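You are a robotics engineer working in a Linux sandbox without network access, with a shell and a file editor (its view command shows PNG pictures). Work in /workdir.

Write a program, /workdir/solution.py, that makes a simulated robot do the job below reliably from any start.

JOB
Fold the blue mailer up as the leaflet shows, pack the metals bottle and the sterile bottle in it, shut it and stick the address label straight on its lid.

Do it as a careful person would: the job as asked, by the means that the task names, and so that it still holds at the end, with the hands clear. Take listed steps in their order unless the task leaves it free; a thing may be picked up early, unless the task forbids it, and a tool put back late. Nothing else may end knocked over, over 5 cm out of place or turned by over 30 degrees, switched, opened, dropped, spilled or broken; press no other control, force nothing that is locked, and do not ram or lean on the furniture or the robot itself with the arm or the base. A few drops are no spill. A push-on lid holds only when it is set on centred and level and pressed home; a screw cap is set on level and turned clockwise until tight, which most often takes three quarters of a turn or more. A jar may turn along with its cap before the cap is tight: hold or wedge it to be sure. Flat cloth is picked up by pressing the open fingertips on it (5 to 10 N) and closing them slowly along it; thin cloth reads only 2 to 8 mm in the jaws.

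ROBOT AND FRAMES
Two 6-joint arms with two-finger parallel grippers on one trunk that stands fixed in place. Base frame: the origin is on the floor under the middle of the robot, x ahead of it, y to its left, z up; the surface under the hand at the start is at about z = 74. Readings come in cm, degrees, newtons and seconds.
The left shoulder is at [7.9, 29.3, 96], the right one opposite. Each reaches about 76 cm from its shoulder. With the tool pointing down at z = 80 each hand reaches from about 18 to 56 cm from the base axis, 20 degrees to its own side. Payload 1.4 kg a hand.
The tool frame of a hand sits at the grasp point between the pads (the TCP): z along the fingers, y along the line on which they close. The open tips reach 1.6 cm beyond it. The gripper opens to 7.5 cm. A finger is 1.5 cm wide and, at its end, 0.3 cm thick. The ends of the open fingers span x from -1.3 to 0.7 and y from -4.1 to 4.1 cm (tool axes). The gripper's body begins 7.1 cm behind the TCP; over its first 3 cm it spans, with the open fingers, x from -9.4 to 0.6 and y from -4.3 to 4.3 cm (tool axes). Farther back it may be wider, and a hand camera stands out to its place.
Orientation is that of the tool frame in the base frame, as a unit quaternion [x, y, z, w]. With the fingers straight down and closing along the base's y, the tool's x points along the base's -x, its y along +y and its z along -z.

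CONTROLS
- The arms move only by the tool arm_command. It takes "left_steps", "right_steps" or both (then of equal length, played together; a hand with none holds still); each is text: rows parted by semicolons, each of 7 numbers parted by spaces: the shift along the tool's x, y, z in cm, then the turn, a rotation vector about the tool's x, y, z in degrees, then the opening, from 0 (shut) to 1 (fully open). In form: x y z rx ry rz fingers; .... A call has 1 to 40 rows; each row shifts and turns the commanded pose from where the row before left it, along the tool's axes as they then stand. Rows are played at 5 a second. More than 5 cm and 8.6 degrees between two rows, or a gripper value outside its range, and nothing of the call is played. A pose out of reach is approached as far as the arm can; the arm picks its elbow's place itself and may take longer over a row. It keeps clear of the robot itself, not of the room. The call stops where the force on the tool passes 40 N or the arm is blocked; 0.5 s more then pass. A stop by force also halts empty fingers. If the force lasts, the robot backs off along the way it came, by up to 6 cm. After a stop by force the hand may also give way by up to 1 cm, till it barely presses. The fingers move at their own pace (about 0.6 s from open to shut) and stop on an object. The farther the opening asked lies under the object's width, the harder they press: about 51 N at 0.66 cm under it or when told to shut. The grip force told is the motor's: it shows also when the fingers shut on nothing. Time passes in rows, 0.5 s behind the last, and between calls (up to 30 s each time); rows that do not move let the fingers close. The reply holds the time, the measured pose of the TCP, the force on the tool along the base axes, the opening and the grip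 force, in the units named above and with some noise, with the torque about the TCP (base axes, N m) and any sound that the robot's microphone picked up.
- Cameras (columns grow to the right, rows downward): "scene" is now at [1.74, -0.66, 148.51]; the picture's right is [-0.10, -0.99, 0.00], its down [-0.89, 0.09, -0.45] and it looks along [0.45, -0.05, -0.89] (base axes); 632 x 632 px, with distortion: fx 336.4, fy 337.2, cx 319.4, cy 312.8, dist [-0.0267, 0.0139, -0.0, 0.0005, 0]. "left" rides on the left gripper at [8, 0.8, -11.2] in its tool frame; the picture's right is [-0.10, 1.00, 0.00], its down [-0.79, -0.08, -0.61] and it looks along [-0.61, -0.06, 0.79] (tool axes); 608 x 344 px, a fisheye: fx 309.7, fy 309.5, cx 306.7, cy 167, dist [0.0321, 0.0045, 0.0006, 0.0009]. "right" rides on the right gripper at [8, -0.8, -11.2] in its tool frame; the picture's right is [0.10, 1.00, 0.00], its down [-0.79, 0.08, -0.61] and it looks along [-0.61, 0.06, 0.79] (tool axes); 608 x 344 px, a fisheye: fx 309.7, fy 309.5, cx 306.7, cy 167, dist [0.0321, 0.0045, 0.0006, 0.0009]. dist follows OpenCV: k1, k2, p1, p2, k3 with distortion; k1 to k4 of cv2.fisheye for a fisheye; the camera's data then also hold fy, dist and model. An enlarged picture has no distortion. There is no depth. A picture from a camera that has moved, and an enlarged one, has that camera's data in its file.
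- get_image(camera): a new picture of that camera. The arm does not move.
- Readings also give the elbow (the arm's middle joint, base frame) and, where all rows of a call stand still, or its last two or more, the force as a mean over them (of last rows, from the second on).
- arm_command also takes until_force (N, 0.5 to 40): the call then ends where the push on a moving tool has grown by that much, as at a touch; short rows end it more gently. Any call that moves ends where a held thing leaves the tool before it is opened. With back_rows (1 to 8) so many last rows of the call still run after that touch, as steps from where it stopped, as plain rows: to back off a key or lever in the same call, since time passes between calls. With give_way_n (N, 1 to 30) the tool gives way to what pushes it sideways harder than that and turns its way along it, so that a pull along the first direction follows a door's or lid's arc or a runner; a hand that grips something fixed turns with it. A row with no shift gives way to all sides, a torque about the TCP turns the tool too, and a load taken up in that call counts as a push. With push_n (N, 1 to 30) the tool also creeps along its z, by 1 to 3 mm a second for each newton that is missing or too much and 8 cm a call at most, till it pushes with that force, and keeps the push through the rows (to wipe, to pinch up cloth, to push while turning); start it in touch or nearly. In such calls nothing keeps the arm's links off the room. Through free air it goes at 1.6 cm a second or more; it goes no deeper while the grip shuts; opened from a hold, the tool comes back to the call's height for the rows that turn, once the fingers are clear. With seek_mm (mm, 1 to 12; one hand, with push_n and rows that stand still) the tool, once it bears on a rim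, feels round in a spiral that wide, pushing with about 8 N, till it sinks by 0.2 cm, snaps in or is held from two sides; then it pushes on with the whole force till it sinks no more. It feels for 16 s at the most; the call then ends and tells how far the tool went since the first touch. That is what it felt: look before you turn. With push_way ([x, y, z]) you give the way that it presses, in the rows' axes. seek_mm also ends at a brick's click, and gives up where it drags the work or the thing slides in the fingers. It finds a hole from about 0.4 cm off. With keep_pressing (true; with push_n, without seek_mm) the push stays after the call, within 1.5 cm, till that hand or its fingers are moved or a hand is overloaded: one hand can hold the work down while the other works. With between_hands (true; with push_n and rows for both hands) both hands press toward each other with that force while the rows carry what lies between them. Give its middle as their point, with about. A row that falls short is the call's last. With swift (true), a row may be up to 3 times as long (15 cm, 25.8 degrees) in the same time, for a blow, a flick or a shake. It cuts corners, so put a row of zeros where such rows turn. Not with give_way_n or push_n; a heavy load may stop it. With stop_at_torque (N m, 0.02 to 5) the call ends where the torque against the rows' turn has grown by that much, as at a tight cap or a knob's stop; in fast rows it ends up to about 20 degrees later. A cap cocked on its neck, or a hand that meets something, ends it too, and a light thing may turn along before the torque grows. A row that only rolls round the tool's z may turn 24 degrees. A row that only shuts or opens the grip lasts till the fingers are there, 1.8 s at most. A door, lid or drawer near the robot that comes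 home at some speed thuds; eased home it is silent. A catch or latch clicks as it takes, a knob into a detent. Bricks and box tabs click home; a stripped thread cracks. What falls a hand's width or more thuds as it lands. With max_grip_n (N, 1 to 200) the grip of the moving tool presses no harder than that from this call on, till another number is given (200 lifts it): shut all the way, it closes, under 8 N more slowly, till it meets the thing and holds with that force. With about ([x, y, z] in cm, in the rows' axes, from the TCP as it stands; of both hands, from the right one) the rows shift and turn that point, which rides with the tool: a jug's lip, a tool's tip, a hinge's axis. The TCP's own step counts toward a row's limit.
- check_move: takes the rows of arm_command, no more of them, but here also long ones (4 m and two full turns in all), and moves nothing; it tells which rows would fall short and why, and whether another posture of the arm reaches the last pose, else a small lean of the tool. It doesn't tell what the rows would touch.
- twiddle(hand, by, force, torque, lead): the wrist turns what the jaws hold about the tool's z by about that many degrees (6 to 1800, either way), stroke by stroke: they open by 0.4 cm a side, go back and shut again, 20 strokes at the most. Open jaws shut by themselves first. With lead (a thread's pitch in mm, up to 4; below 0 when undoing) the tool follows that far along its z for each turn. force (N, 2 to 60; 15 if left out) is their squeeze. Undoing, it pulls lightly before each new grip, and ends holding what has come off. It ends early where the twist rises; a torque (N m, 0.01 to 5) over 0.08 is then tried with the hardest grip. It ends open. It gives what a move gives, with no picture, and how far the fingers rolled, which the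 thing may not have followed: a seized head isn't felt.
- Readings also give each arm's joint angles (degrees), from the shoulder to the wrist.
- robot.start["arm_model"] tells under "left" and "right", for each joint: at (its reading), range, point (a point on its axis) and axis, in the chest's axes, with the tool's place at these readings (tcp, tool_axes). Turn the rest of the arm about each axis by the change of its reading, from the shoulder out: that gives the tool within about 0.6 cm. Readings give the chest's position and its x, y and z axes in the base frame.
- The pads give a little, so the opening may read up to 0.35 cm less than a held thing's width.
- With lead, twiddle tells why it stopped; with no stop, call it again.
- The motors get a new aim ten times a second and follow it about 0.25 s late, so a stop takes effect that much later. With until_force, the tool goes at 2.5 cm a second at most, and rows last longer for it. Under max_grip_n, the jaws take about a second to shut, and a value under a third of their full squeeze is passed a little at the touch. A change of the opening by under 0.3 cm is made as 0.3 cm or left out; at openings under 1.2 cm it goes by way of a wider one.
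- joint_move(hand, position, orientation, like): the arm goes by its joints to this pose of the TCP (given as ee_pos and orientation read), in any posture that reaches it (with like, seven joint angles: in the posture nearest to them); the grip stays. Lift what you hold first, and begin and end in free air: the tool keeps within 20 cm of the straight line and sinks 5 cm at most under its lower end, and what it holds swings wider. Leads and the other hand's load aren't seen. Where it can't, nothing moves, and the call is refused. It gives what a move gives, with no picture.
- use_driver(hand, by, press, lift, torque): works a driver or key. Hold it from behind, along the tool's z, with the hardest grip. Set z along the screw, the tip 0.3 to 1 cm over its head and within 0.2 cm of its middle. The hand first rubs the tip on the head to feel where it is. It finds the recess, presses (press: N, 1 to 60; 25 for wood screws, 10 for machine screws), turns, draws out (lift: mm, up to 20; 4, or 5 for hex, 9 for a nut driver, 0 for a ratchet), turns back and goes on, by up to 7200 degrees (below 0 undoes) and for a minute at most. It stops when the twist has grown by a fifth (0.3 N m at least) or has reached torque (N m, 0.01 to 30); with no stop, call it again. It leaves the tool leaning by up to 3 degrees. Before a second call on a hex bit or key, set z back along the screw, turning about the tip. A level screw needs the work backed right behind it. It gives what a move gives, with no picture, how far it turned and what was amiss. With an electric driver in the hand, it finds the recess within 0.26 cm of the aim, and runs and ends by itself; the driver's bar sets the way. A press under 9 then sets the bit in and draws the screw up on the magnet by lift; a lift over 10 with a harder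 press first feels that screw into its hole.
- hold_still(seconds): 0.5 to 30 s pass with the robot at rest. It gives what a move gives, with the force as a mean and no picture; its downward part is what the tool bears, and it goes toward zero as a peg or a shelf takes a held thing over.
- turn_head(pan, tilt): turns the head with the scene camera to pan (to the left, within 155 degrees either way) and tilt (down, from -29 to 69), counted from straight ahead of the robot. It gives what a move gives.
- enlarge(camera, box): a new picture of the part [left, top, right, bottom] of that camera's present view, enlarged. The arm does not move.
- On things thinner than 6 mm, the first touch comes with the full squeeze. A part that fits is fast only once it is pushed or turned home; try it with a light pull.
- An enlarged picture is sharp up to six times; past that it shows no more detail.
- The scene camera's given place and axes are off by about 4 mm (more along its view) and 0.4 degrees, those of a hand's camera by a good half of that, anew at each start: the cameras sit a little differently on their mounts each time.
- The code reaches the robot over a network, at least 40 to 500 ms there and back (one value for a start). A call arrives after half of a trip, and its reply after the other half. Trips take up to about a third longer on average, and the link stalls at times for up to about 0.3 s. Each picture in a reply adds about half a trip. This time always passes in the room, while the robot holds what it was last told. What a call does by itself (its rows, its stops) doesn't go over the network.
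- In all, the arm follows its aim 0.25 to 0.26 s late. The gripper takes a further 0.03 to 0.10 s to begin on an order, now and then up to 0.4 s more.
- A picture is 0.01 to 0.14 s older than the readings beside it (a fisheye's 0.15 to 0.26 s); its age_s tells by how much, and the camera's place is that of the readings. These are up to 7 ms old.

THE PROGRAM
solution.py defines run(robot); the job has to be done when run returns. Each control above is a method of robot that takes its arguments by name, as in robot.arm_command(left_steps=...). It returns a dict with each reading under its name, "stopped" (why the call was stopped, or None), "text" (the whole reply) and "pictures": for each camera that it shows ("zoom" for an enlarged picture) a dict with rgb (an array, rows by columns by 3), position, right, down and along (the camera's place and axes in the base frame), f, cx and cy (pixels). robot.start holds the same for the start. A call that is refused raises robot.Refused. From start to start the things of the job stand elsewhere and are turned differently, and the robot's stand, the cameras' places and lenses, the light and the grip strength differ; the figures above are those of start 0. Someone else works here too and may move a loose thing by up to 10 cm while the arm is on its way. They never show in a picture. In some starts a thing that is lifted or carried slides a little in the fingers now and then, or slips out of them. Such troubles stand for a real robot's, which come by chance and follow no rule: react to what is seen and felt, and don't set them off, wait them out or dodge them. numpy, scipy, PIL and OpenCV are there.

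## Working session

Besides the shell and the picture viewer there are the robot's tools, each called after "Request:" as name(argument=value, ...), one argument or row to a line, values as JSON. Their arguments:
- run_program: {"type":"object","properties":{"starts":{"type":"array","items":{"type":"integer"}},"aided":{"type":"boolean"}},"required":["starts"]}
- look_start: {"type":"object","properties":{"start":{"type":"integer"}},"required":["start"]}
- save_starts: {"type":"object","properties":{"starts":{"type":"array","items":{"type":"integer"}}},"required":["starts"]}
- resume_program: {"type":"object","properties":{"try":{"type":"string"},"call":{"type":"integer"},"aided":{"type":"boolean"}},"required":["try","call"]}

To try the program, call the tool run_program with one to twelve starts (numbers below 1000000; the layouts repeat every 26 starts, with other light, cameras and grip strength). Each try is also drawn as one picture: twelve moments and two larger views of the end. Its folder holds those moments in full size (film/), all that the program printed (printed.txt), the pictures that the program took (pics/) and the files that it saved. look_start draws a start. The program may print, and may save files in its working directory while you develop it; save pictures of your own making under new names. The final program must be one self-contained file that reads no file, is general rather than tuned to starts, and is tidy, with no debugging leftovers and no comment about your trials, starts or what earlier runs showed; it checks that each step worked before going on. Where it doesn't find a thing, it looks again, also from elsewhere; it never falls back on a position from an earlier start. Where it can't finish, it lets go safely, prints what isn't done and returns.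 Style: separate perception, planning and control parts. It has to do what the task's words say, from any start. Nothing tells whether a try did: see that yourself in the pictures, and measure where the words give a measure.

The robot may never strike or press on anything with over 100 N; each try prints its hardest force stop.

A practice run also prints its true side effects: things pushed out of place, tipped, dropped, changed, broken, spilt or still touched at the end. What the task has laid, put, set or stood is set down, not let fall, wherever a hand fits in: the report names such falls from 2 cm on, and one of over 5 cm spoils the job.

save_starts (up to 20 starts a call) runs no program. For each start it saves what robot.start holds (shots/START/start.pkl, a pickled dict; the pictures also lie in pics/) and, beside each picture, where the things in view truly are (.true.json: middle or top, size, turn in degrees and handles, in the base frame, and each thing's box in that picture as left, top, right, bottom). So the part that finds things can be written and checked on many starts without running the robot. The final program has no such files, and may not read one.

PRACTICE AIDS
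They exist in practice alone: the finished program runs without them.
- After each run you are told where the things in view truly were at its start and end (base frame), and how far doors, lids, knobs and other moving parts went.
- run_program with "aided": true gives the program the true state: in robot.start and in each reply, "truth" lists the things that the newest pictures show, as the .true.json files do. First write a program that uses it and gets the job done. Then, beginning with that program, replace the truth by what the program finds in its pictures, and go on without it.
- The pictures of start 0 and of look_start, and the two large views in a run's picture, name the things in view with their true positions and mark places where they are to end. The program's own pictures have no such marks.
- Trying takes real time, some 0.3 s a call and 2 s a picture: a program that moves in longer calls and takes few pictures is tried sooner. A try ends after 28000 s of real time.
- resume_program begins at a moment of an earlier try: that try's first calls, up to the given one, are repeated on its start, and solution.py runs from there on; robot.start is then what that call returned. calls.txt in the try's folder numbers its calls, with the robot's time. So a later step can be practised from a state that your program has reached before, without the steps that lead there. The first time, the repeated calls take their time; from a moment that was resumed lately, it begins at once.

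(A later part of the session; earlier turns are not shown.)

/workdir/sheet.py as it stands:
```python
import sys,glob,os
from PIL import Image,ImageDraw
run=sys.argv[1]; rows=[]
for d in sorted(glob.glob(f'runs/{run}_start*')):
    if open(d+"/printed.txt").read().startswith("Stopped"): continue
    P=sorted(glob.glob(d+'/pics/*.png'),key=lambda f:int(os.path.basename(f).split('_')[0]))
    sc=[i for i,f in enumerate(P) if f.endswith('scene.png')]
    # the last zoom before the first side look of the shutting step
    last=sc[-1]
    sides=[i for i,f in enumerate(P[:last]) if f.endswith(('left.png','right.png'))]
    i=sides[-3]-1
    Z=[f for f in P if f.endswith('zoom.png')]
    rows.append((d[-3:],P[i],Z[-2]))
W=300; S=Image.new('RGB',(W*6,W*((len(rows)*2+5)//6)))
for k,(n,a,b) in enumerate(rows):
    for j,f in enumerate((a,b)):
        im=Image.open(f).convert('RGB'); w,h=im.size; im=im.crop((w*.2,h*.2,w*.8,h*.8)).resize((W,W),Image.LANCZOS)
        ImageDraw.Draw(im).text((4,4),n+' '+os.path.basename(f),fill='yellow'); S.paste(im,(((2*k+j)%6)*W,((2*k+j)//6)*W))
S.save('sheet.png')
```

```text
truly, at the start (base frame, cm): blue mailer middle [33.8, -8.6, 74.1], turned -50.0 degrees; metals bottle middle [47.0, 21.2, 75.7], turned -152.0 degrees; blue mailer inside top [34.1, -8.3, 74.2], turned -50.0 degrees; sterile bottle middle [37.1, 40.9, 75.7], turned 29.0 degrees; address label middle [38.4, -35.5, 81.5], turned -71.0 degrees; blue mailer front wall middle [27.8, -13.5, 74.1], turned to 0.0 degrees (shut 90.0, open 0.0); blue mailer left back ear middle [32.2, 5.3, 74.1], turned to 0.0 degrees (shut 90.0, open 0.0); blue mailer right front ear middle [35.4, -22.4, 74.1], turned to -0.0 degrees (shut 90.0, open 0.0); blue mailer left lid wing middle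 [39.1, 9.6, 74.1], turned to 0.0 degrees (shut 90.0, open 0.0); blue mailer right outer wall middle [41.5, -17.9, 74.1], turned to 0.0 degrees (shut 90.0, open 0.0); blue mailer left inner wall middle [22.6, 4.9, 74.1], turned to 0.0 degrees (shut 90.0, open 0.0); blue mailer left wall top middle [24.3, 2.8, 74.1], turned to 0.0 degrees (shut 90.0, open 0.0); blue mailer left front ear middle [20.5, -4.5, 74.1], turned to -0.0 degrees (shut 90.0, open 0.0); blue mailer left outer wall middle [26.1, 0.7, 74.1], turned to -0.0 degrees (shut 90.0, open 0.0); blue mailer back wall middle [39.8, -3.6, 74.1], turned to -0.0 degrees (shut 90.0, open 0.0); blue mailer right wall top middle [43.3, -20.0, 74.1], turned to 0.0 degrees (shut 90.0, open 0.0)
truly, at the end (base frame, cm): blue mailer middle [42.4, 6.8, 74.1], turned -90.0 degrees; metals bottle middle [43.6, 3.8, 75.9], turned -89.0 degrees; sterile bottle middle [43.7, 9.4, 75.9], turned -89.0 degrees; address label middle [42.9, 4.4, 79.0], turned -90.0 degrees; label feeder middle [42.5, -34.1, 77.7], turned -72.0 degrees; blue mailer left wall top middle [42.5, 16.2, 79.1], turned to 85.8 degrees (shut 90.0, open 0.0); blue mailer left front ear middle [39.4, 16.2, 76.5], turned to 89.5 degrees (shut 90.0, open 0.0); blue mailer left outer wall middle [42.5, 16.4, 76.6], turned to 89.5 degrees (shut 90.0, open 0.0); blue mailer left lid wing middle [42.4, 15.5, 77.1], turned to 92.0 degrees (shut 90.0, open 0.0); blue mailer left inner wall middle [42.5, 15.9, 76.7], turned to 93.4 degrees (shut 90.0, open 0.0); blue mailer front wall middle [37.1, 6.8, 76.6], turned to 89.3 degrees (shut 90.0, open 0.0); blue mailer tuck flap middle [37.3, 6.8, 76.5], turned to 88.4 degrees (shut 90.0, open 0.0); blue mailer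 lid middle [42.5, 6.8, 78.9], turned to 91.1 degrees (shut 90.0, open 0.0)
truly, parts that move: blue mailer front wall turns from 90 (shut) to 0 (open) degrees: 0 at the start, 0 to 152.5 on the way, 89.3 at the end; blue mailer left back ear turns from 90 (shut) to 0 (open) degrees: 0 at the start, -32.7 to 140.7 on the way, 89.5 at the end; blue mailer right front ear turns from 90 (shut) to 0 (open) degrees: -0 at the start, -40 to 146.4 on the way, 89.5 at the end; blue mailer left lid wing turns from 90 (shut) to 0 (open) degrees: 0 at the start, -2.6 to 172 on the way, 92 at the end; blue mailer right outer wall turns from 90 (shut) to 0 (open) degrees: 0 at the start, -1.3 to 90.6 on the way, 89.5 at the end; blue mailer left inner wall turns from 90 (shut) to 0 (open) degrees: 0 at the start, 0 to 126.4 on the way, 93.4 at the end; blue mailer left wall top turns from 90 (shut) to 0 (open) degrees: 0 at the start, -1.1 to 87.9 on the way, 85.8 at the end; blue mailer left front ear turns from 90 (shut) to 0 (open) degrees: -0 at the start, -40 to 145.1 on the way, 89.5 at the end

start 325: the program ran to its end; ended at 1470 s after 681 calls; force stops 0; side effects: none; picture: runs/163_start325/film.png
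truly, at the start (base frame, cm): blue mailer middle [38.0, -8.0, 74.1], turned -113.0 degrees; metals bottle middle [52.8, 17.8, 75.7], turned 162.0 degrees; blue mailer inside top [38.4, -8.1, 74.2], turned -113.0 degrees; sterile bottle middle [41.1, 19.8, 75.7], turned 123.0 degrees; address label middle [41.7, -36.9, 81.5], turned -80.0 degrees; blue mailer left front ear middle [35.7, 5.7, 74.1], turned to -0.0 degrees (shut 90.0, open 0.0); blue mailer left outer wall middle [42.8, 3.1, 74.1], turned to 0.0 degrees (shut 90.0, open 0.0); blue mailer left wall top middle [43.9, 5.6, 74.1], turned to 0.0 degrees (shut 90.0, open 0.0); blue mailer left inner wall middle [45.0, 8.1, 74.1], turned to 0.0 degrees (shut 90.0, open 0.0); blue mailer front wall middle [30.9, -4.9, 74.1], turned to 0.0 degrees (shut 90.0, open 0.0); blue mailer right front ear middle [26.4, -15.6, 74.1], turned to -0.0 degrees (shut 90.0, open 0.0); blue mailer right outer wall middle [33.2, -19.1, 74.1], turned to 0.0 degrees (shut 90.0, open 0.0); blue mailer right wall top middle [32.2, -21.6, 74.1], turned to 0.0 degrees (shut 90.0, open 0.0); blue mailer right inner wall middle [31.1, -24.1, 74.1], turned to 0.0 degrees (shut 90.0, open 0.0); blue mailer left back ear middle [49.7, -0.3, 74.1], turned to 0.0 degrees (shut 90.0, open 0.0); blue mailer right back ear middle [40.4, -21.7, 74.1], turned to 0.0 degrees (shut 90.0, open 0.0)
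truly, at the end (base frame, cm): blue mailer middle [40.1, 10.5, 74.1], turned -89.0 degrees; metals bottle middle [41.2, 13.0, 75.9], turned -89.0 degrees; sterile bottle middle [41.4, 7.0, 75.9], turned 91.0 degrees; address label middle [40.7, 8.4, 79.0], turned -90.0 degrees; label feeder middle [46.0, -36.1, 77.7], turned -80.0 degrees; blue mailer left wall top middle [40.0, 19.9, 79.1], turned to 95.3 degrees (shut 90.0, open 0.0); blue mailer left front ear middle [36.9, 19.8, 76.5], turned to 89.5 degrees (shut 90.0, open 0.0); blue mailer left outer wall middle [40.0, 20.1, 76.6], turned to 89.5 degrees (shut 90.0, open 0.0); blue mailer left lid wing middle [39.8, 19.2, 77.1], turned to 92.8 degrees (shut 90.0, open 0.0); blue mailer left inner wall middle [40.0, 19.6, 76.6], turned to 83.9 degrees (shut 90.0, open 0.0); blue mailer front wall middle [34.7, 10.4, 76.6], turned to 89.2 degrees (shut 90.0, open 0.0); blue mailer tuck flap middle [34.9, 10.4, 76.5], turned to 88.5 degrees (shut 90.0, open 0.0); blue mailer lid middle [40.1, 10.5, 78.9], turned to 91.0 degrees (shut 90.0, open 0.0); blue mailer back wall middle [45.3, 10.5, 76.6], turned to 91.2 degrees (shut 90.0, open 0.0)
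truly, parts that move: blue mailer left front ear turns from 90 (shut) to 0 (open) degrees: -0 at the start, -71.6 to 149.7 on the way, 89.5 at the end; blue mailer left outer wall turns from 90 (shut) to 0 (open) degrees: 0 at the start, -5.2 to 90.5 on the way, 89.5 at the end; blue mailer left wall top turns from 90 (shut) to 0 (open) degrees: 0 at the start, -1.2 to 103.9 on the way, 95.3 at the end; blue mailer left inner wall turns from 90 (shut) to 0 (open) degrees: 0 at the start, 0 to 109.5 on the way, 83.9 at the end; blue mailer front wall turns from 90 (shut) to 0 (open) degrees: 0 at the start, 0 to 162.2 on the way, 89.2 at the end; blue mailer right front ear turns from 90 (shut) to 0 (open) degrees: -0 at the start, -71.6 to 159.6 on the way, 89.5 at the end; blue mailer right outer wall turns from 90 (shut) to 0 (open) degrees: 0 at the start, -0.1 to 90.6 on the way, 89.5 at the end; blue mailer right wall top turns from 90 (shut) to 0 (open) degrees: 0 at the start, 0 to 87.2 on the way, 84.5 at the end

start 326: the program ran to its end; ended at 1737 s after 736 calls; force stops 0; side effects: none; picture: runs/163_start326/film.png
truly, at the start (base frame, cm): blue mailer middle [41.8, -8.9, 74.1], turned -119.0 degrees; metals bottle middle [45.3, 20.7, 75.7], turned 153.0 degrees; blue mailer inside top [42.1, -9.1, 74.2], turned -119.0 degrees; sterile bottle middle [31.6, 18.5, 75.7], turned -93.0 degrees; address label middle [38.8, -32.6, 81.5], turned -119.0 degrees; blue mailer right outer wall middle [36.0, -19.5, 74.1], turned to 0.0 degrees (shut 90.0, open 0.0); blue mailer right wall top middle [34.7, -21.9, 74.1], turned to 0.0 degrees (shut 90.0, open 0.0); blue mailer right front ear middle [29.5, -15.4, 74.1], turned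 to -0.0 degrees (shut 90.0, open 0.0); blue mailer right inner wall middle [33.4, -24.3, 74.1], turned to 0.0 degrees (shut 90.0, open 0.0); blue mailer right back ear middle [42.9, -22.7, 74.1], turned to 0.0 degrees (shut 90.0, open 0.0); blue mailer front wall middle [35.0, -5.2, 74.1], turned to 0.0 degrees (shut 90.0, open 0.0); blue mailer left front ear middle [40.6, 5.0, 74.1], turned to -0.0 degrees (shut 90.0, open 0.0); blue mailer back wall middle [48.7, -12.6, 74.1], turned to -0.0 degrees (shut 90.0, open 0.0); label feeder middle [42.5, -34.6, 77.7], turned -119.0 degrees; blue mailer right lid wing middle [50.5, -25.7, 74.1], turned to 0.0 degrees (shut 90.0, open 0.0); blue mailer lid middle [55.4, -16.3, 74.1], turned to -0.0 degrees (shut 90.0, open 0.0)
truly, at the end (base frame, cm): blue mailer middle [43.7, 4.9, 74.1], turned -89.0 degrees; metals bottle middle [45.0, 1.9, 75.9], turned -88.0 degrees; blue mailer inside top [44.1, 4.9, 74.2], turned -89.0 degrees; sterile bottle middle [44.9, 7.6, 75.9], turned -85.0 degrees; address label middle [44.1, 3.4, 79.0], turned -89.0 degrees; label feeder middle [42.5, -34.6, 77.7], turned -119.0 degrees; blue mailer left wall top middle [43.5, 14.3, 79.1], turned to 88.5 degrees (shut 90.0, open 0.0); blue mailer left front ear middle [40.5, 14.2, 76.5], turned to 89.5 degrees (shut 90.0, open 0.0); blue mailer left outer wall middle [43.5, 14.5, 76.6], turned to 89.5 degrees (shut 90.0, open 0.0); blue mailer left inner wall middle [43.5, 14.0, 76.7], turned to 90.7 degrees (shut 90.0, open 0.0); blue mailer left lid wing middle [43.5, 13.2, 77.1], turned to 103.2 degrees (shut 90.0, open 0.0); blue mailer front wall middle [38.4, 4.8, 76.6], turned to 89.4 degrees (shut 90.0, open 0.0); blue mailer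 tuck flap middle [38.6, 4.8, 76.5], turned to 88.2 degrees (shut 90.0, open 0.0); blue mailer lid middle [43.7, 4.9, 78.9], turned to 91.3 degrees (shut 90.0, open 0.0); blue mailer right wall top middle [43.9, -4.5, 79.1], turned to 94.2 degrees (shut 90.0, open 0.0); blue mailer right front ear middle [40.8, -4.5, 76.5], turned to 89.5 degrees (shut 90.0, open 0.0)
truly, parts that move: blue mailer right outer wall turns from 90 (shut) to 0 (open) degrees: 0 at the start, -4.2 to 90.6 on the way, 89.5 at the end; blue mailer right wall top turns from 90 (shut) to 0 (open) degrees: 0 at the start, -1.3 to 101.3 on the way, 94.2 at the end; blue mailer right front ear turns from 90 (shut) to 0 (open) degrees: -0 at the start, -23.4 to 154.7 on the way, 89.5 at the end; blue mailer right inner wall turns from 90 (shut) to 0 (open) degrees: 0 at the start, 0 to 110.8 on the way, 84.9 at the end; blue mailer right back ear turns from 90 (shut) to 0 (open) degrees: 0 at the start, -41 to 148.7 on the way, 89.5 at the end; blue mailer front wall turns from 90 (shut) to 0 (open) degrees: 0 at the start, 0 to 147.1 on the way, 89.4 at the end; blue mailer left front ear turns from 90 (shut) to 0 (open) degrees: -0 at the start, -23.4 to 149.7 on the way, 89.5 at the end; blue mailer back wall turns from 90 (shut) to 0 (open) degrees: -0 at the start, -0.2 to 157.3 on the way, 91 at the end

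start 327: the program ran to its end; ended at 1556 s after 669 calls; force stops 0; side effects: none; picture: runs/163_start327/film.png
truly, at the start (base frame, cm): blue mailer middle [38.2, 12.6, 74.1], turned -179.0 degrees; metals bottle middle [36.5, 38.9, 75.7], turned 75.0 degrees; blue mailer inside top [38.3, 12.2, 74.2], turned -179.0 degrees; sterile bottle middle [27.1, 31.6, 75.7], turned -173.0 degrees; address label middle [51.7, -21.2, 81.5], turned -101.0 degrees; blue mailer right lid wing middle [28.0, -3.3, 74.1], turned to 0.0 degrees (shut 90.0, open 0.0); blue mailer right back ear middle [26.8, 4.7, 74.1], turned to 0.0 degrees (shut 90.0, open 0.0); blue mailer lid middle [38.6, -2.9, 74.1], turned to -0.0 degrees (shut 90.0, open 0.0); blue mailer back wall middle [38.4, 4.8, 74.1], turned to -0.0 degrees (shut 90.0, open 0.0); blue mailer right outer wall middle [26.2, 12.3, 74.1], turned to -0.0 degrees (shut 90.0, open 0.0); blue mailer right wall top middle [23.4, 12.3, 74.1], turned to -0.0 degrees (shut 90.0, open 0.0); blue mailer right inner wall middle [20.7, 12.2, 74.1], turned to -0.0 degrees (shut 90.0, open 0.0); blue mailer tuck flap middle [38.8, -10.2, 74.1], turned to -0.0 degrees (shut 90.0, open 0.0); blue mailer right front ear middle [26.4, 20.0, 74.1], turned to -0.0 degrees (shut 90.0, open 0.0); blue mailer front wall middle [38.1, 20.4, 74.1], turned to 0.0 degrees (shut 90.0, open 0.0); blue mailer left lid wing middle [49.2, -2.8, 74.1], turned to 0.0 degrees (shut 90.0, open 0.0)
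truly, at the end (base frame, cm): blue mailer middle [41.6, 2.6, 74.1], turned -89.0 degrees; metals bottle middle [41.8, 5.5, 75.9], turned 92.0 degrees; sterile bottle middle [41.6, -0.2, 75.9], turned 91.0 degrees; address label middle [41.9, 0.2, 79.0], turned -90.0 degrees; blue mailer left wall top middle [41.5, 12.0, 79.1], turned to 85.3 degrees (shut 90.0, open 0.0); blue mailer left front ear middle [38.4, 11.9, 76.5], turned to 89.5 degrees (shut 90.0, open 0.0); blue mailer left outer wall middle [41.5, 12.2, 76.6], turned to 89.5 degrees (shut 90.0, open 0.0); blue mailer left inner wall middle [41.5, 11.7, 76.7], turned to 93.8 degrees (shut 90.0, open 0.0); blue mailer left lid wing middle [41.4, 11.0, 77.1], turned to 102.6 degrees (shut 90.0, open 0.0); label feeder middle [56.0, -22.0, 77.7], turned -101.0 degrees; blue mailer right wall top middle [41.7, -6.8, 79.1], turned to 91.0 degrees (shut 90.0, open 0.0); blue mailer right front ear middle [38.7, -6.8, 76.5], turned to 89.5 degrees (shut 90.0, open 0.0); blue mailer right outer wall middle [41.7, -7.0, 76.6], turned to 89.5 degrees (shut 90.0, open 0.0); blue mailer right inner wall middle [41.7, -6.5, 76.6], turned to 88.2 degrees (shut 90.0, open 0.0); blue mailer right lid wing middle [41.6, -6.0, 77.1], turned to 93.4 degrees (shut 90.0, open 0.0); blue mailer front wall middle [36.3, 2.6, 76.6], turned to 89.3 degrees (shut 90.0, open 0.0)
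truly, parts that move: blue mailer right lid wing turns from 90 (shut) to 0 (open) degrees: 0 at the start, 0 to 172 on the way, 93.4 at the end; blue mailer right back ear turns from 90 (shut) to 0 (open) degrees: 0 at the start, -46.5 to 146.5 on the way, 89.5 at the end; blue mailer lid turns from 90 (shut) to 0 (open) degrees: -0 at the start, -9.3 to 91.4 on the way, 91.4 at the end; blue mailer back wall turns from 90 (shut) to 0 (open) degrees: -0 at the start, -0.2 to 159 on the way, 90.9 at the end; blue mailer right outer wall turns from 90 (shut) to 0 (open) degrees: -0 at the start, -0.1 to 90.5 on the way, 89.5 at the end; blue mailer right wall top turns from 90 (shut) to 0 (open) degrees: -0 at the start, -1.1 to 101.3 on the way, 91 at the end; blue mailer right inner wall turns from 90 (shut) to 0 (open) degrees: -0 at the start, -0 to 111.9 on the way, 88.2 at the end; blue mailer tuck flap turns from 90 (shut) to 0 (open) degrees: -0 at the start, -0 to 119.4 on the way, 88.1 at the end

start 328: the program ran to its end; ended at 1683 s after 712 calls; force stops 1, the hardest at 40 N; side effects: none; picture: runs/163_start328/film.png
truly, at the start (base frame, cm): blue mailer middle [37.0, 10.7, 74.1], turned -104.0 degrees; metals bottle middle [41.9, 41.1, 75.7], turned 14.0 degrees; blue mailer inside top [37.4, 10.6, 74.2], turned -104.0 degrees; sterile bottle middle [57.3, 33.1, 75.7], turned 85.0 degrees; address label middle [54.8, -23.8, 81.5], turned -58.0 degrees; blue mailer right front ear middle [26.7, 1.3, 74.1], turned to -0.0 degrees (shut 90.0, open 0.0); blue mailer right wall top middle [33.4, -3.7, 74.1], turned to 0.0 degrees (shut 90.0, open 0.0); blue mailer right inner wall middle [32.7, -6.3, 74.1], turned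 to 0.0 degrees (shut 90.0, open 0.0); blue mailer right outer wall middle [34.0, -1.0, 74.1], turned to 0.0 degrees (shut 90.0, open 0.0); blue mailer left front ear middle [32.5, 23.9, 74.1], turned to -0.0 degrees (shut 90.0, open 0.0); blue mailer right back ear middle [41.6, -2.5, 74.1], turned to 0.0 degrees (shut 90.0, open 0.0); blue mailer left outer wall middle [40.0, 22.4, 74.1], turned to 0.0 degrees (shut 90.0, open 0.0); blue mailer left wall top middle [40.6, 25.1, 74.1], turned to 0.0 degrees (shut 90.0, open 0.0); blue mailer left inner wall middle [41.3, 27.7, 74.1], turned to 0.0 degrees (shut 90.0, open 0.0); blue mailer front wall middle [29.5, 12.6, 74.1], turned to 0.0 degrees (shut 90.0, open 0.0); blue mailer back wall middle [44.6, 8.8, 74.1], turned to -0.0 degrees (shut 90.0, open 0.0)
truly, at the end (base frame, cm): blue mailer middle [41.1, 10.6, 74.1], turned -94.0 degrees; metals bottle middle [42.2, 7.4, 75.9], turned -93.0 degrees; sterile bottle middle [41.8, 13.2, 75.9], turned 88.0 degrees; address label middle [41.3, 8.4, 79.0], turned -94.0 degrees; blue mailer left wall top middle [41.7, 19.9, 79.1], turned to 84.8 degrees (shut 90.0, open 0.0); blue mailer left front ear middle [38.6, 20.1, 76.5], turned to 89.5 degrees (shut 90.0, open 0.0); blue mailer left outer wall middle [41.7, 20.1, 76.6], turned to 89.5 degrees (shut 90.0, open 0.0); blue mailer left inner wall middle [41.6, 19.6, 76.7], turned to 94.4 degrees (shut 90.0, open 0.0); blue mailer left lid wing middle [41.5, 18.9, 77.1], turned to 103.1 degrees (shut 90.0, open 0.0); blue mailer front wall middle [35.7, 10.9, 76.6], turned to 89.2 degrees (shut 90.0, open 0.0); blue mailer tuck flap middle [35.9, 10.9, 76.5], turned to 88.5 degrees (shut 90.0, open 0.0);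 blue mailer lid middle [41.1, 10.6, 78.9], turned to 91.0 degrees (shut 90.0, open 0.0); blue mailer back wall middle [46.3, 10.2, 76.6], turned to 91.3 degrees (shut 90.0, open 0.0); label feeder middle [58.4, -21.5, 77.7], turned -58.0 degrees
truly, parts that move: blue mailer right front ear turns from 90 (shut) to 0 (open) degrees: -0 at the start, -73.4 to 151.1 on the way, 89.5 at the end; blue mailer right wall top turns from 90 (shut) to 0 (open) degrees: 0 at the start, -1.2 to 101.1 on the way, 87.9 at the end; blue mailer right inner wall turns from 90 (shut) to 0 (open) degrees: 0 at the start, 0 to 103.8 on the way, 91.3 at the end; blue mailer right outer wall turns from 90 (shut) to 0 (open) degrees: 0 at the start, -0.1 to 91 on the way, 89.5 at the end; blue mailer left front ear turns from 90 (shut) to 0 (open) degrees: -0 at the start, -73.4 to 153.7 on the way, 89.5 at the end; blue mailer right back ear turns from 90 (shut) to 0 (open) degrees: 0 at the start, -35.7 to 148.2 on the way, 89.5 at the end; blue mailer left outer wall turns from 90 (shut) to 0 (open) degrees: 0 at the start, -5 to 90.6 on the way, 89.5 at the end; blue mailer left wall top turns from 90 (shut) to 0 (open) degrees: 0 at the start, -0.2 to 87.2 on the way, 84.8 at the end

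start 329: the program ran to its end; ended at 1440 s after 662 calls; force stops 0; side effects: none; picture: runs/163_start329/film.png
truly, at the start (base frame, cm): blue mailer middle [35.8, -3.4, 74.1], turned -99.0 degrees; metals bottle middle [50.4, 17.6, 75.7], turned -4.0 degrees; blue mailer inside top [36.2, -3.5, 74.2], turned -99.0 degrees; sterile bottle middle [26.7, 30.0, 75.7], turned -86.0 degrees; address label middle [35.3, -45.5, 81.5], turned -128.0 degrees; blue mailer left front ear middle [30.1, 9.3, 74.1], turned to -0.0 degrees (shut 90.0, open 0.0); blue mailer left wall top middle [38.2, 11.2, 74.1], turned to 0.0 degrees (shut 90.0, open 0.0); blue mailer left outer wall middle [37.7, 8.5, 74.1], turned to 0.0 degrees (shut 90.0, open 0.0); blue mailer left inner wall middle [38.6, 13.9, 74.1], turned to 0.0 degrees (shut 90.0, open 0.0); blue mailer front wall middle [28.1, -2.2, 74.1], turned to 0.0 degrees (shut 90.0, open 0.0); blue mailer left back ear middle [45.2, 6.9, 74.1], turned to 0.0 degrees (shut 90.0, open 0.0); blue mailer right front ear middle [26.4, -13.7, 74.1], turned to -0.0 degrees (shut 90.0, open 0.0); blue mailer right outer wall middle [33.9, -15.3, 74.1], turned to 0.0 degrees (shut 90.0, open 0.0); blue mailer back wall middle [43.5, -4.6, 74.1], turned to -0.0 degrees (shut 90.0, open 0.0); blue mailer right wall top middle [33.5, -18.0, 74.1], turned to 0.0 degrees (shut 90.0, open 0.0); blue mailer right inner wall middle [33.0, -20.7, 74.1], turned to 0.0 degrees (shut 90.0, open 0.0)
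truly, at the end (base frame, cm): blue mailer middle [42.2, 3.1, 74.1], turned -90.0 degrees; metals bottle middle [43.0, 0.5, 75.9], turned -90.0 degrees; blue mailer inside top [42.6, 3.1, 74.2], turned -90.0 degrees; sterile bottle middle [43.0, 5.9, 75.9], turned -91.0 degrees; address label middle [42.0, 0.6, 79.0], turned -92.0 degrees; label feeder middle [38.7, -48.2, 77.7], turned -128.0 degrees; blue mailer left wall top middle [42.2, 12.5, 79.1], turned to 86.4 degrees (shut 90.0, open 0.0); blue mailer left front ear middle [39.2, 12.5, 76.5], turned to 89.5 degrees (shut 90.0, open 0.0); blue mailer left outer wall middle [42.2, 12.7, 76.6], turned to 89.5 degrees (shut 90.0, open 0.0); blue mailer left inner wall middle [42.2, 12.2, 76.7], turned to 92.8 degrees (shut 90.0, open 0.0); blue mailer left lid wing middle [42.1, 11.5, 77.1], turned to 103.1 degrees (shut 90.0, open 0.0); blue mailer right wall top middle [42.1, -6.3, 79.1], turned to 84.9 degrees (shut 90.0, open 0.0); blue mailer right front ear middle [39.1, -6.2, 76.5], turned to 89.5 degrees (shut 90.0, open 0.0); blue mailer right outer wall middle [42.1, -6.5, 76.6], turned to 89.5 degrees (shut 90.0, open 0.0); blue mailer right inner wall middle [42.1, -6.0, 76.7], turned to 94.2 degrees (shut 90.0, open 0.0); blue mailer right lid wing middle [42.0, -5.6, 77.1], turned to 92.1 degrees (shut 90.0, open 0.0)
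truly, parts that move: blue mailer left front ear turns from 90 (shut) to 0 (open) degrees: -0 at the start, -54.8 to 150.7 on the way, 89.5 at the end; blue mailer left wall top turns from 90 (shut) to 0 (open) degrees: 0 at the start, -0.2 to 90 on the way, 86.4 at the end; blue mailer left outer wall turns from 90 (shut) to 0 (open) degrees: 0 at the start, -4.3 to 90.9 on the way, 89.5 at the end; blue mailer left inner wall turns from 90 (shut) to 0 (open) degrees: 0 at the start, 0 to 126.1 on the way, 92.8 at the end; blue mailer front wall turns from 90 (shut) to 0 (open) degrees: 0 at the start, 0 to 157.9 on the way, 89.3 at the end; blue mailer left back ear turns from 90 (shut) to 0 (open) degrees: 0 at the start, -34 to 142.4 on the way, 89.5 at the end; blue mailer right front ear turns from 90 (shut) to 0 (open) degrees: -0 at the start, -54.8 to 153.9 on the way, 89.5 at the end; blue mailer right outer wall turns from 90 (shut) to 0 (open) degrees: 0 at the start, -0.1 to 91 on the way, 89.5 at the end

start 330: the program ran to its end; ended at 1510 s after 700 calls; force stops 0; side effects: none; picture: runs/163_start330/film.png
truly, at the start (base frame, cm): blue mailer middle [45.5, 16.4, 74.1], turned 164.0 degrees; metals bottle middle [37.2, 39.9, 75.7], turned -112.0 degrees; blue mailer inside top [45.4, 16.0, 74.2], turned 164.0 degrees; sterile bottle middle [47.7, 41.7, 75.7], turned -139.0 degrees; address label middle [57.0, -27.8, 81.5], turned -70.0 degrees; blue mailer right lid wing middle [31.1, 4.1, 74.1], turned to 0.0 degrees (shut 90.0, open 0.0); blue mailer right front ear middle [36.4, 26.8, 74.1], turned to -0.0 degrees (shut 90.0, open 0.0); blue mailer right back ear middle [32.3, 12.1, 74.1], turned to 0.0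 degrees (shut 90.0, open 0.0); blue mailer tuck flap middle [39.4, -5.7, 74.1], turned to -0.0 degrees (shut 90.0, open 0.0); blue mailer lid middle [41.4, 1.4, 74.1], turned to -0.0 degrees (shut 90.0, open 0.0); blue mailer right wall top middle [31.3, 20.3, 74.1], turned to 0.0 degrees (shut 90.0, open 0.0); blue mailer right inner wall middle [28.7, 21.1, 74.1], turned to 0.0 degrees (shut 90.0, open 0.0); blue mailer right outer wall middle [33.9, 19.6, 74.1], turned to 0.0 degrees (shut 90.0, open 0.0); blue mailer back wall middle [43.4, 8.8, 74.1], turned to -0.0 degrees (shut 90.0, open 0.0); blue mailer front wall middle [47.6, 23.8, 74.1], turned to 0.0 degrees (shut 90.0, open 0.0); blue mailer left lid wing middle [51.5, -1.6, 74.1], turned to 0.0 degrees (shut 90.0, open 0.0)
truly, at the end (base frame, cm): blue mailer middle [39.7, 9.2, 74.1], turned -87.0 degrees; metals bottle middle [40.0, 6.5, 75.9], turned -86.0 degrees; blue mailer inside top [40.1, 9.2, 74.2], turned -87.0 degrees; sterile bottle middle [40.2, 12.2, 75.9], turned -86.0 degrees; address label middle [40.5, 6.9, 79.0], turned -87.0 degrees; blue mailer left wall top middle [39.1, 18.5, 79.1], turned to 94.2 degrees (shut 90.0, open 0.0); blue mailer left front ear middle [36.1, 18.3, 76.5], turned to 89.5 degrees (shut 90.0, open 0.0); blue mailer left outer wall middle [39.1, 18.8, 76.6], turned to 89.5 degrees (shut 90.0, open 0.0); blue mailer left lid wing middle [39.0, 17.8, 77.1], turned to 92.8 degrees (shut 90.0, open 0.0); blue mailer left inner wall middle [39.1, 18.3, 76.6], turned to 84.9 degrees (shut 90.0, open 0.0); blue mailer front wall middle [34.4, 8.9, 76.6], turned to 89.2 degrees (shut 90.0, open 0.0); blue mailer tuck flap middle [34.6, 8.9, 76.5], turned to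 88.5 degrees (shut 90.0, open 0.0); blue mailer lid middle [39.7, 9.2, 78.9], turned to 91.0 degrees (shut 90.0, open 0.0); blue mailer back wall middle [44.9, 9.5, 76.6], turned to 91.3 degrees (shut 90.0, open 0.0); label feeder middle [61.1, -26.3, 77.7], turned -70.0 degrees
truly, parts that move: blue mailer right lid wing turns from 90 (shut) to 0 (open) degrees: 0 at the start, 0 to 172 on the way, 101.4 at the end; blue mailer right front ear turns from 90 (shut) to 0 (open) degrees: -0 at the start, -64.1 to 154.5 on the way, 89.5 at the end; blue mailer right back ear turns from 90 (shut) to 0 (open) degrees: 0 at the start, -39.2 to 144.6 on the way, 89.5 at the end; blue mailer tuck flap turns from 90 (shut) to 0 (open) degrees: -0 at the start, -1.3 to 130.6 on the way, 88.5 at the end; blue mailer lid turns from 90 (shut) to 0 (open) degrees: -0 at the start, -4.2 to 91.1 on the way, 91 at the end; blue mailer right wall top turns from 90 (shut) to 0 (open) degrees: 0 at the start, 0 to 90.5 on the way, 85.8 at the end; blue mailer right inner wall turns from 90 (shut) to 0 (open) degrees: 0 at the start, 0 to 125.4 on the way, 93.3 at the end; blue mailer right outer wall turns from 90 (shut) to 0 (open) degrees: 0 at the start, -0.1 to 90.6 on the way, 89.5 at the end

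start 331: the program ran to its end; ended at 1579 s after 666 calls; force stops 0; side effects: none; picture: runs/163_start331/film.png
truly, at the start (base frame, cm): blue mailer middle [36.7, 1.2, 74.1], turned -90.0 degrees; metals bottle middle [43.4, 26.1, 75.7], turned -17.0 degrees; blue mailer inside top [37.1, 1.2, 74.2], turned -90.0 degrees; sterile bottle middle [49.5, 14.9, 75.8], turned -167.0 degrees; address label middle [53.0, -33.1, 81.5], turned -94.0 degrees; blue mailer left front ear middle [29.0, 12.9, 74.1], turned to -0.0 degrees (shut 90.0, open 0.0); blue mailer right front ear middle [29.0, -10.4, 74.1], turned to -0.0 degrees (shut 90.0, open 0.0); blue mailer left wall top middle [36.7, 16.0, 74.1], turned to 0.0 degrees (shut 90.0, open 0.0); blue mailer left outer wall middle [36.7, 13.3, 74.1], turned to 0.0 degrees (shut 90.0, open 0.0); blue mailer left inner wall middle [36.7, 18.7, 74.1], turned to 0.0 degrees (shut 90.0, open 0.0); blue mailer front wall middle [28.9, 1.2, 74.1], turned to 0.0 degrees (shut 90.0, open 0.0); blue mailer right outer wall middle [36.6, -10.9, 74.1], turned to -0.0 degrees (shut 90.0, open 0.0); blue mailer right wall top middle [36.6, -13.6, 74.1], turned to 0.0 degrees (shut 90.0, open 0.0); blue mailer right inner wall middle [36.6, -16.3, 74.1], turned to 0.0 degrees (shut 90.0, open 0.0); blue mailer left back ear middle [44.3, 12.8, 74.1], turned to 0.0 degrees (shut 90.0, open 0.0); blue mailer right back ear middle [44.3, -10.4, 74.1], turned to 0.0 degrees (shut 90.0, open 0.0)
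truly, at the end (base frame, cm): blue mailer middle [41.5, 4.2, 74.1], turned -94.0 degrees; metals bottle middle [42.6, 7.0, 75.9], turned -94.0 degrees; blue mailer inside top [41.9, 4.2, 74.2], turned -94.0 degrees; sterile bottle middle [41.9, 1.3, 75.9], turned -94.0 degrees; address label middle [41.8, 2.5, 79.0], turned -94.0 degrees; blue mailer left wall top middle [42.1, 13.6, 79.1], turned to 85.8 degrees (shut 90.0, open 0.0); blue mailer left front ear middle [39.1, 13.8, 76.5], turned to 89.5 degrees (shut 90.0, open 0.0); blue mailer left outer wall middle [42.1, 13.8, 76.6], turned to 89.5 degrees (shut 90.0, open 0.0); blue mailer left inner wall middle [42.1, 13.3, 76.7], turned to 93.4 degrees (shut 90.0, open 0.0); blue mailer left lid wing middle [42.0, 12.7, 77.1], turned to 99.5 degrees (shut 90.0, open 0.0); label feeder middle [57.3, -33.4, 77.7], turned -94.0 degrees; blue mailer front wall middle [36.2, 4.6, 76.6], turned to 89.4 degrees (shut 90.0, open 0.0); blue mailer tuck flap middle [36.4, 4.6, 76.5], turned to 88.1 degrees (shut 90.0, open 0.0); blue mailer right wall top middle [40.8, -5.1, 79.1], turned to 95.5 degrees (shut 90.0, open 0.0); blue mailer lid middle [41.5, 4.2, 78.9], turned to 91.3 degrees (shut 90.0, open 0.0); blue mailer right front ear middle [37.8, -4.9, 76.5], turned to 89.5 degrees (shut 90.0, open 0.0)
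truly, parts that move: blue mailer left front ear turns from 90 (shut) to 0 (open) degrees: -0 at the start, -39.6 to 141.3 on the way, 89.5 at the end; blue mailer right front ear turns from 90 (shut) to 0 (open) degrees: -0 at the start, -39.6 to 150.7 on the way, 89.5 at the end; blue mailer left wall top turns from 90 (shut) to 0 (open) degrees: 0 at the start, 0 to 89.5 on the way, 85.8 at the end; blue mailer left outer wall turns from 90 (shut) to 0 (open) degrees: 0 at the start, -2.8 to 90.6 on the way, 89.5 at the end; blue mailer left inner wall turns from 90 (shut) to 0 (open) degrees: 0 at the start, 0 to 126.4 on the way, 93.4 at the end; blue mailer front wall turns from 90 (shut) to 0 (open) degrees: 0 at the start, 0 to 152.4 on the way, 89.4 at the end; blue mailer right outer wall turns from 90 (shut) to 0 (open) degrees: -0 at the start, -0.1 to 90.6 on the way, 89.5 at the end; blue mailer right wall top turns from 90 (shut) to 0 (open) degrees: 0 at the start, -1.2 to 103.8 on the way, 95.5 at the end

start 343: the program ran to its end; ended at 1522 s after 697 calls; force stops 0; side effects: none; picture: runs/163_start343/film.png
truly, at the start (base frame, cm): blue mailer middle [44.2, -9.9, 74.1], turned 21.0 degrees; metals bottle middle [63.3, 6.9, 75.7], turned 6.0 degrees; blue mailer inside top [44.1, -9.5, 74.2], turned 21.0 degrees; sterile bottle middle [50.4, 18.4, 75.7], turned 141.0 degrees; address label middle [41.7, -38.7, 81.5], turned -121.0 degrees; blue mailer left front ear middle [36.2, -21.2, 74.1], turned to -0.0 degrees (shut 90.0, open 0.0); label feeder middle [45.3, -40.9, 77.7], turned -121.0 degrees; blue mailer left outer wall middle [32.9, -14.3, 74.1], turned to -0.0 degrees (shut 90.0, open 0.0);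 blue mailer left wall top middle [30.4, -15.3, 74.1], turned to 0.0 degrees (shut 90.0, open 0.0); blue mailer left inner wall middle [27.9, -16.3, 74.1], turned to 0.0 degrees (shut 90.0, open 0.0); blue mailer front wall middle [47.0, -17.1, 74.1], turned to 0.0 degrees (shut 90.0, open 0.0); blue mailer left back ear middle [30.6, -7.0, 74.1], turned to 0.0 degrees (shut 90.0, open 0.0); blue mailer back wall middle [41.4, -2.6, 74.1], turned to -0.0 degrees (shut 90.0, open 0.0); blue mailer right front ear middle [57.8, -12.8, 74.1], turned to -0.0 degrees (shut 90.0, open 0.0); blue mailer right outer wall middle [55.5, -5.5, 74.1], turned to 0.0 degrees (shut 90.0, open 0.0); blue mailer left lid wing middle [28.6, 0.9, 74.1], turned to 0.0 degrees (shut 90.0, open 0.0)
truly, at the end (base frame, cm): blue mailer middle [42.9, 5.7, 74.1], turned -90.0 degrees; metals bottle middle [43.1, 8.5, 75.9], turned 91.0 degrees; address label middle [43.0, 3.6, 79.0], turned -91.0 degrees; label feeder middle [45.3, -40.9, 77.7], turned -121.0 degrees; blue mailer left wall top middle [43.0, 15.1, 79.1], turned to 88.8 degrees (shut 90.0, open 0.0); blue mailer left front ear middle [39.9, 15.1, 76.5], turned to 89.5 degrees (shut 90.0, open 0.0); blue mailer left outer wall middle [43.0, 15.4, 76.6], turned to 89.5 degrees (shut 90.0, open 0.0); blue mailer left lid wing middle [42.8, 14.4, 77.1], turned to 92.6 degrees (shut 90.0, open 0.0); blue mailer left inner wall middle [43.0, 14.8, 76.7], turned to 90.4 degrees (shut 90.0, open 0.0); blue mailer front wall middle [37.6, 5.8, 76.6], turned to 89.1 degrees (shut 90.0, open 0.0); blue mailer tuck flap middle [37.8, 5.8, 76.5], turned to 88.6 degrees (shut 90.0, open 0.0); blue mailer lid middle [42.9, 5.7, 78.9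], turned to 90.9 degrees (shut 90.0, open 0.0)
truly, parts that move: blue mailer left front ear turns from 90 (shut) to 0 (open) degrees: -0 at the start, -68.6 to 149.8 on the way, 89.5 at the end; blue mailer left outer wall turns from 90 (shut) to 0 (open) degrees: -0 at the start, -4.2 to 90.5 on the way, 89.5 at the end; blue mailer left wall top turns from 90 (shut) to 0 (open) degrees: 0 at the start, -1.1 to 103.8 on the way, 88.8 at the end; blue mailer left inner wall turns from 90 (shut) to 0 (open) degrees: 0 at the start, 0 to 106.1 on the way, 90.4 at the end; blue mailer front wall turns from 90 (shut) to 0 (open) degrees: 0 at the start, 0 to 160.7 on the way, 89.1 at the end; blue mailer left back ear turns from 90 (shut) to 0 (open) degrees: 0 at the start, -26 to 141.2 on the way, 89.5 at the end; blue mailer back wall turns from 90 (shut) to 0 (open) degrees: -0 at the start, -0.3 to 152.8 on the way, 91.3 at the end; blue mailer right front ear turns from 90 (shut) to 0 (open) degrees: -0 at the start, -68.6 to 152.3 on the way, 89.5 at the end
```

```bash
cd /workdir; cat runs/163_start*/printed.txt | wc -c; cmp solution.py runs/163_start321/solution.py && echo "solution.py is the tried file"; grep -n -i "truth\|open(\|pickle\|imwrite\|start [0-9]\|trial\|debug" solution.py; grep -n "print(" solution.py; grep -n "^import\|^from" solution.py; python3 sheet.py 163
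```

```text
0
solution.py is the tried file
2528:            print(f'Stopped because {trouble}. Not done: {", ".join(left)}.')
7:import contextlib
8:import dataclasses
9:import functools
10:import itertools
12:import cv2
13:import numpy as np
14:from scipy.ndimage import map_coordinates
15:from scipy.optimize import least_squares
16:from scipy.spatial.distance import cdist
17:from scipy.spatial.transform import Rotation
```

View /workdir/sheet.png

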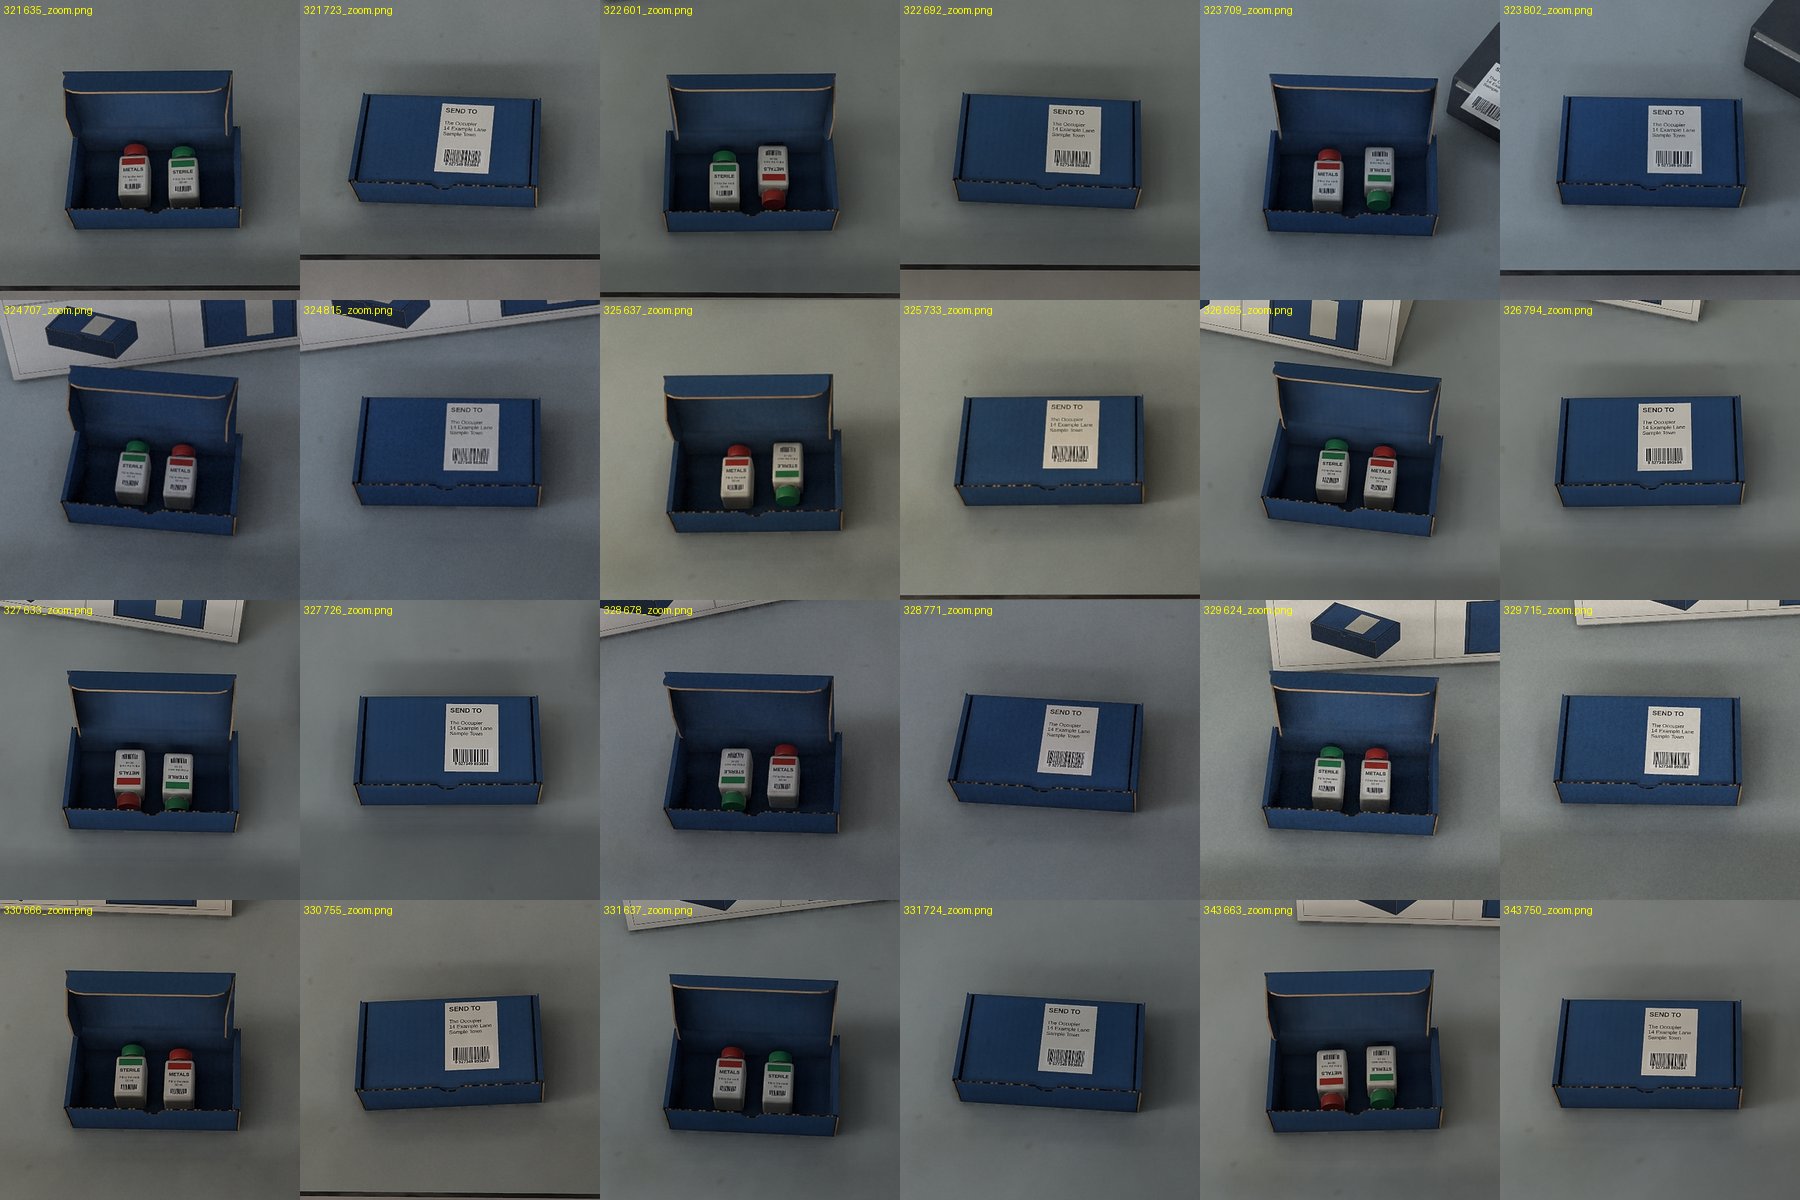

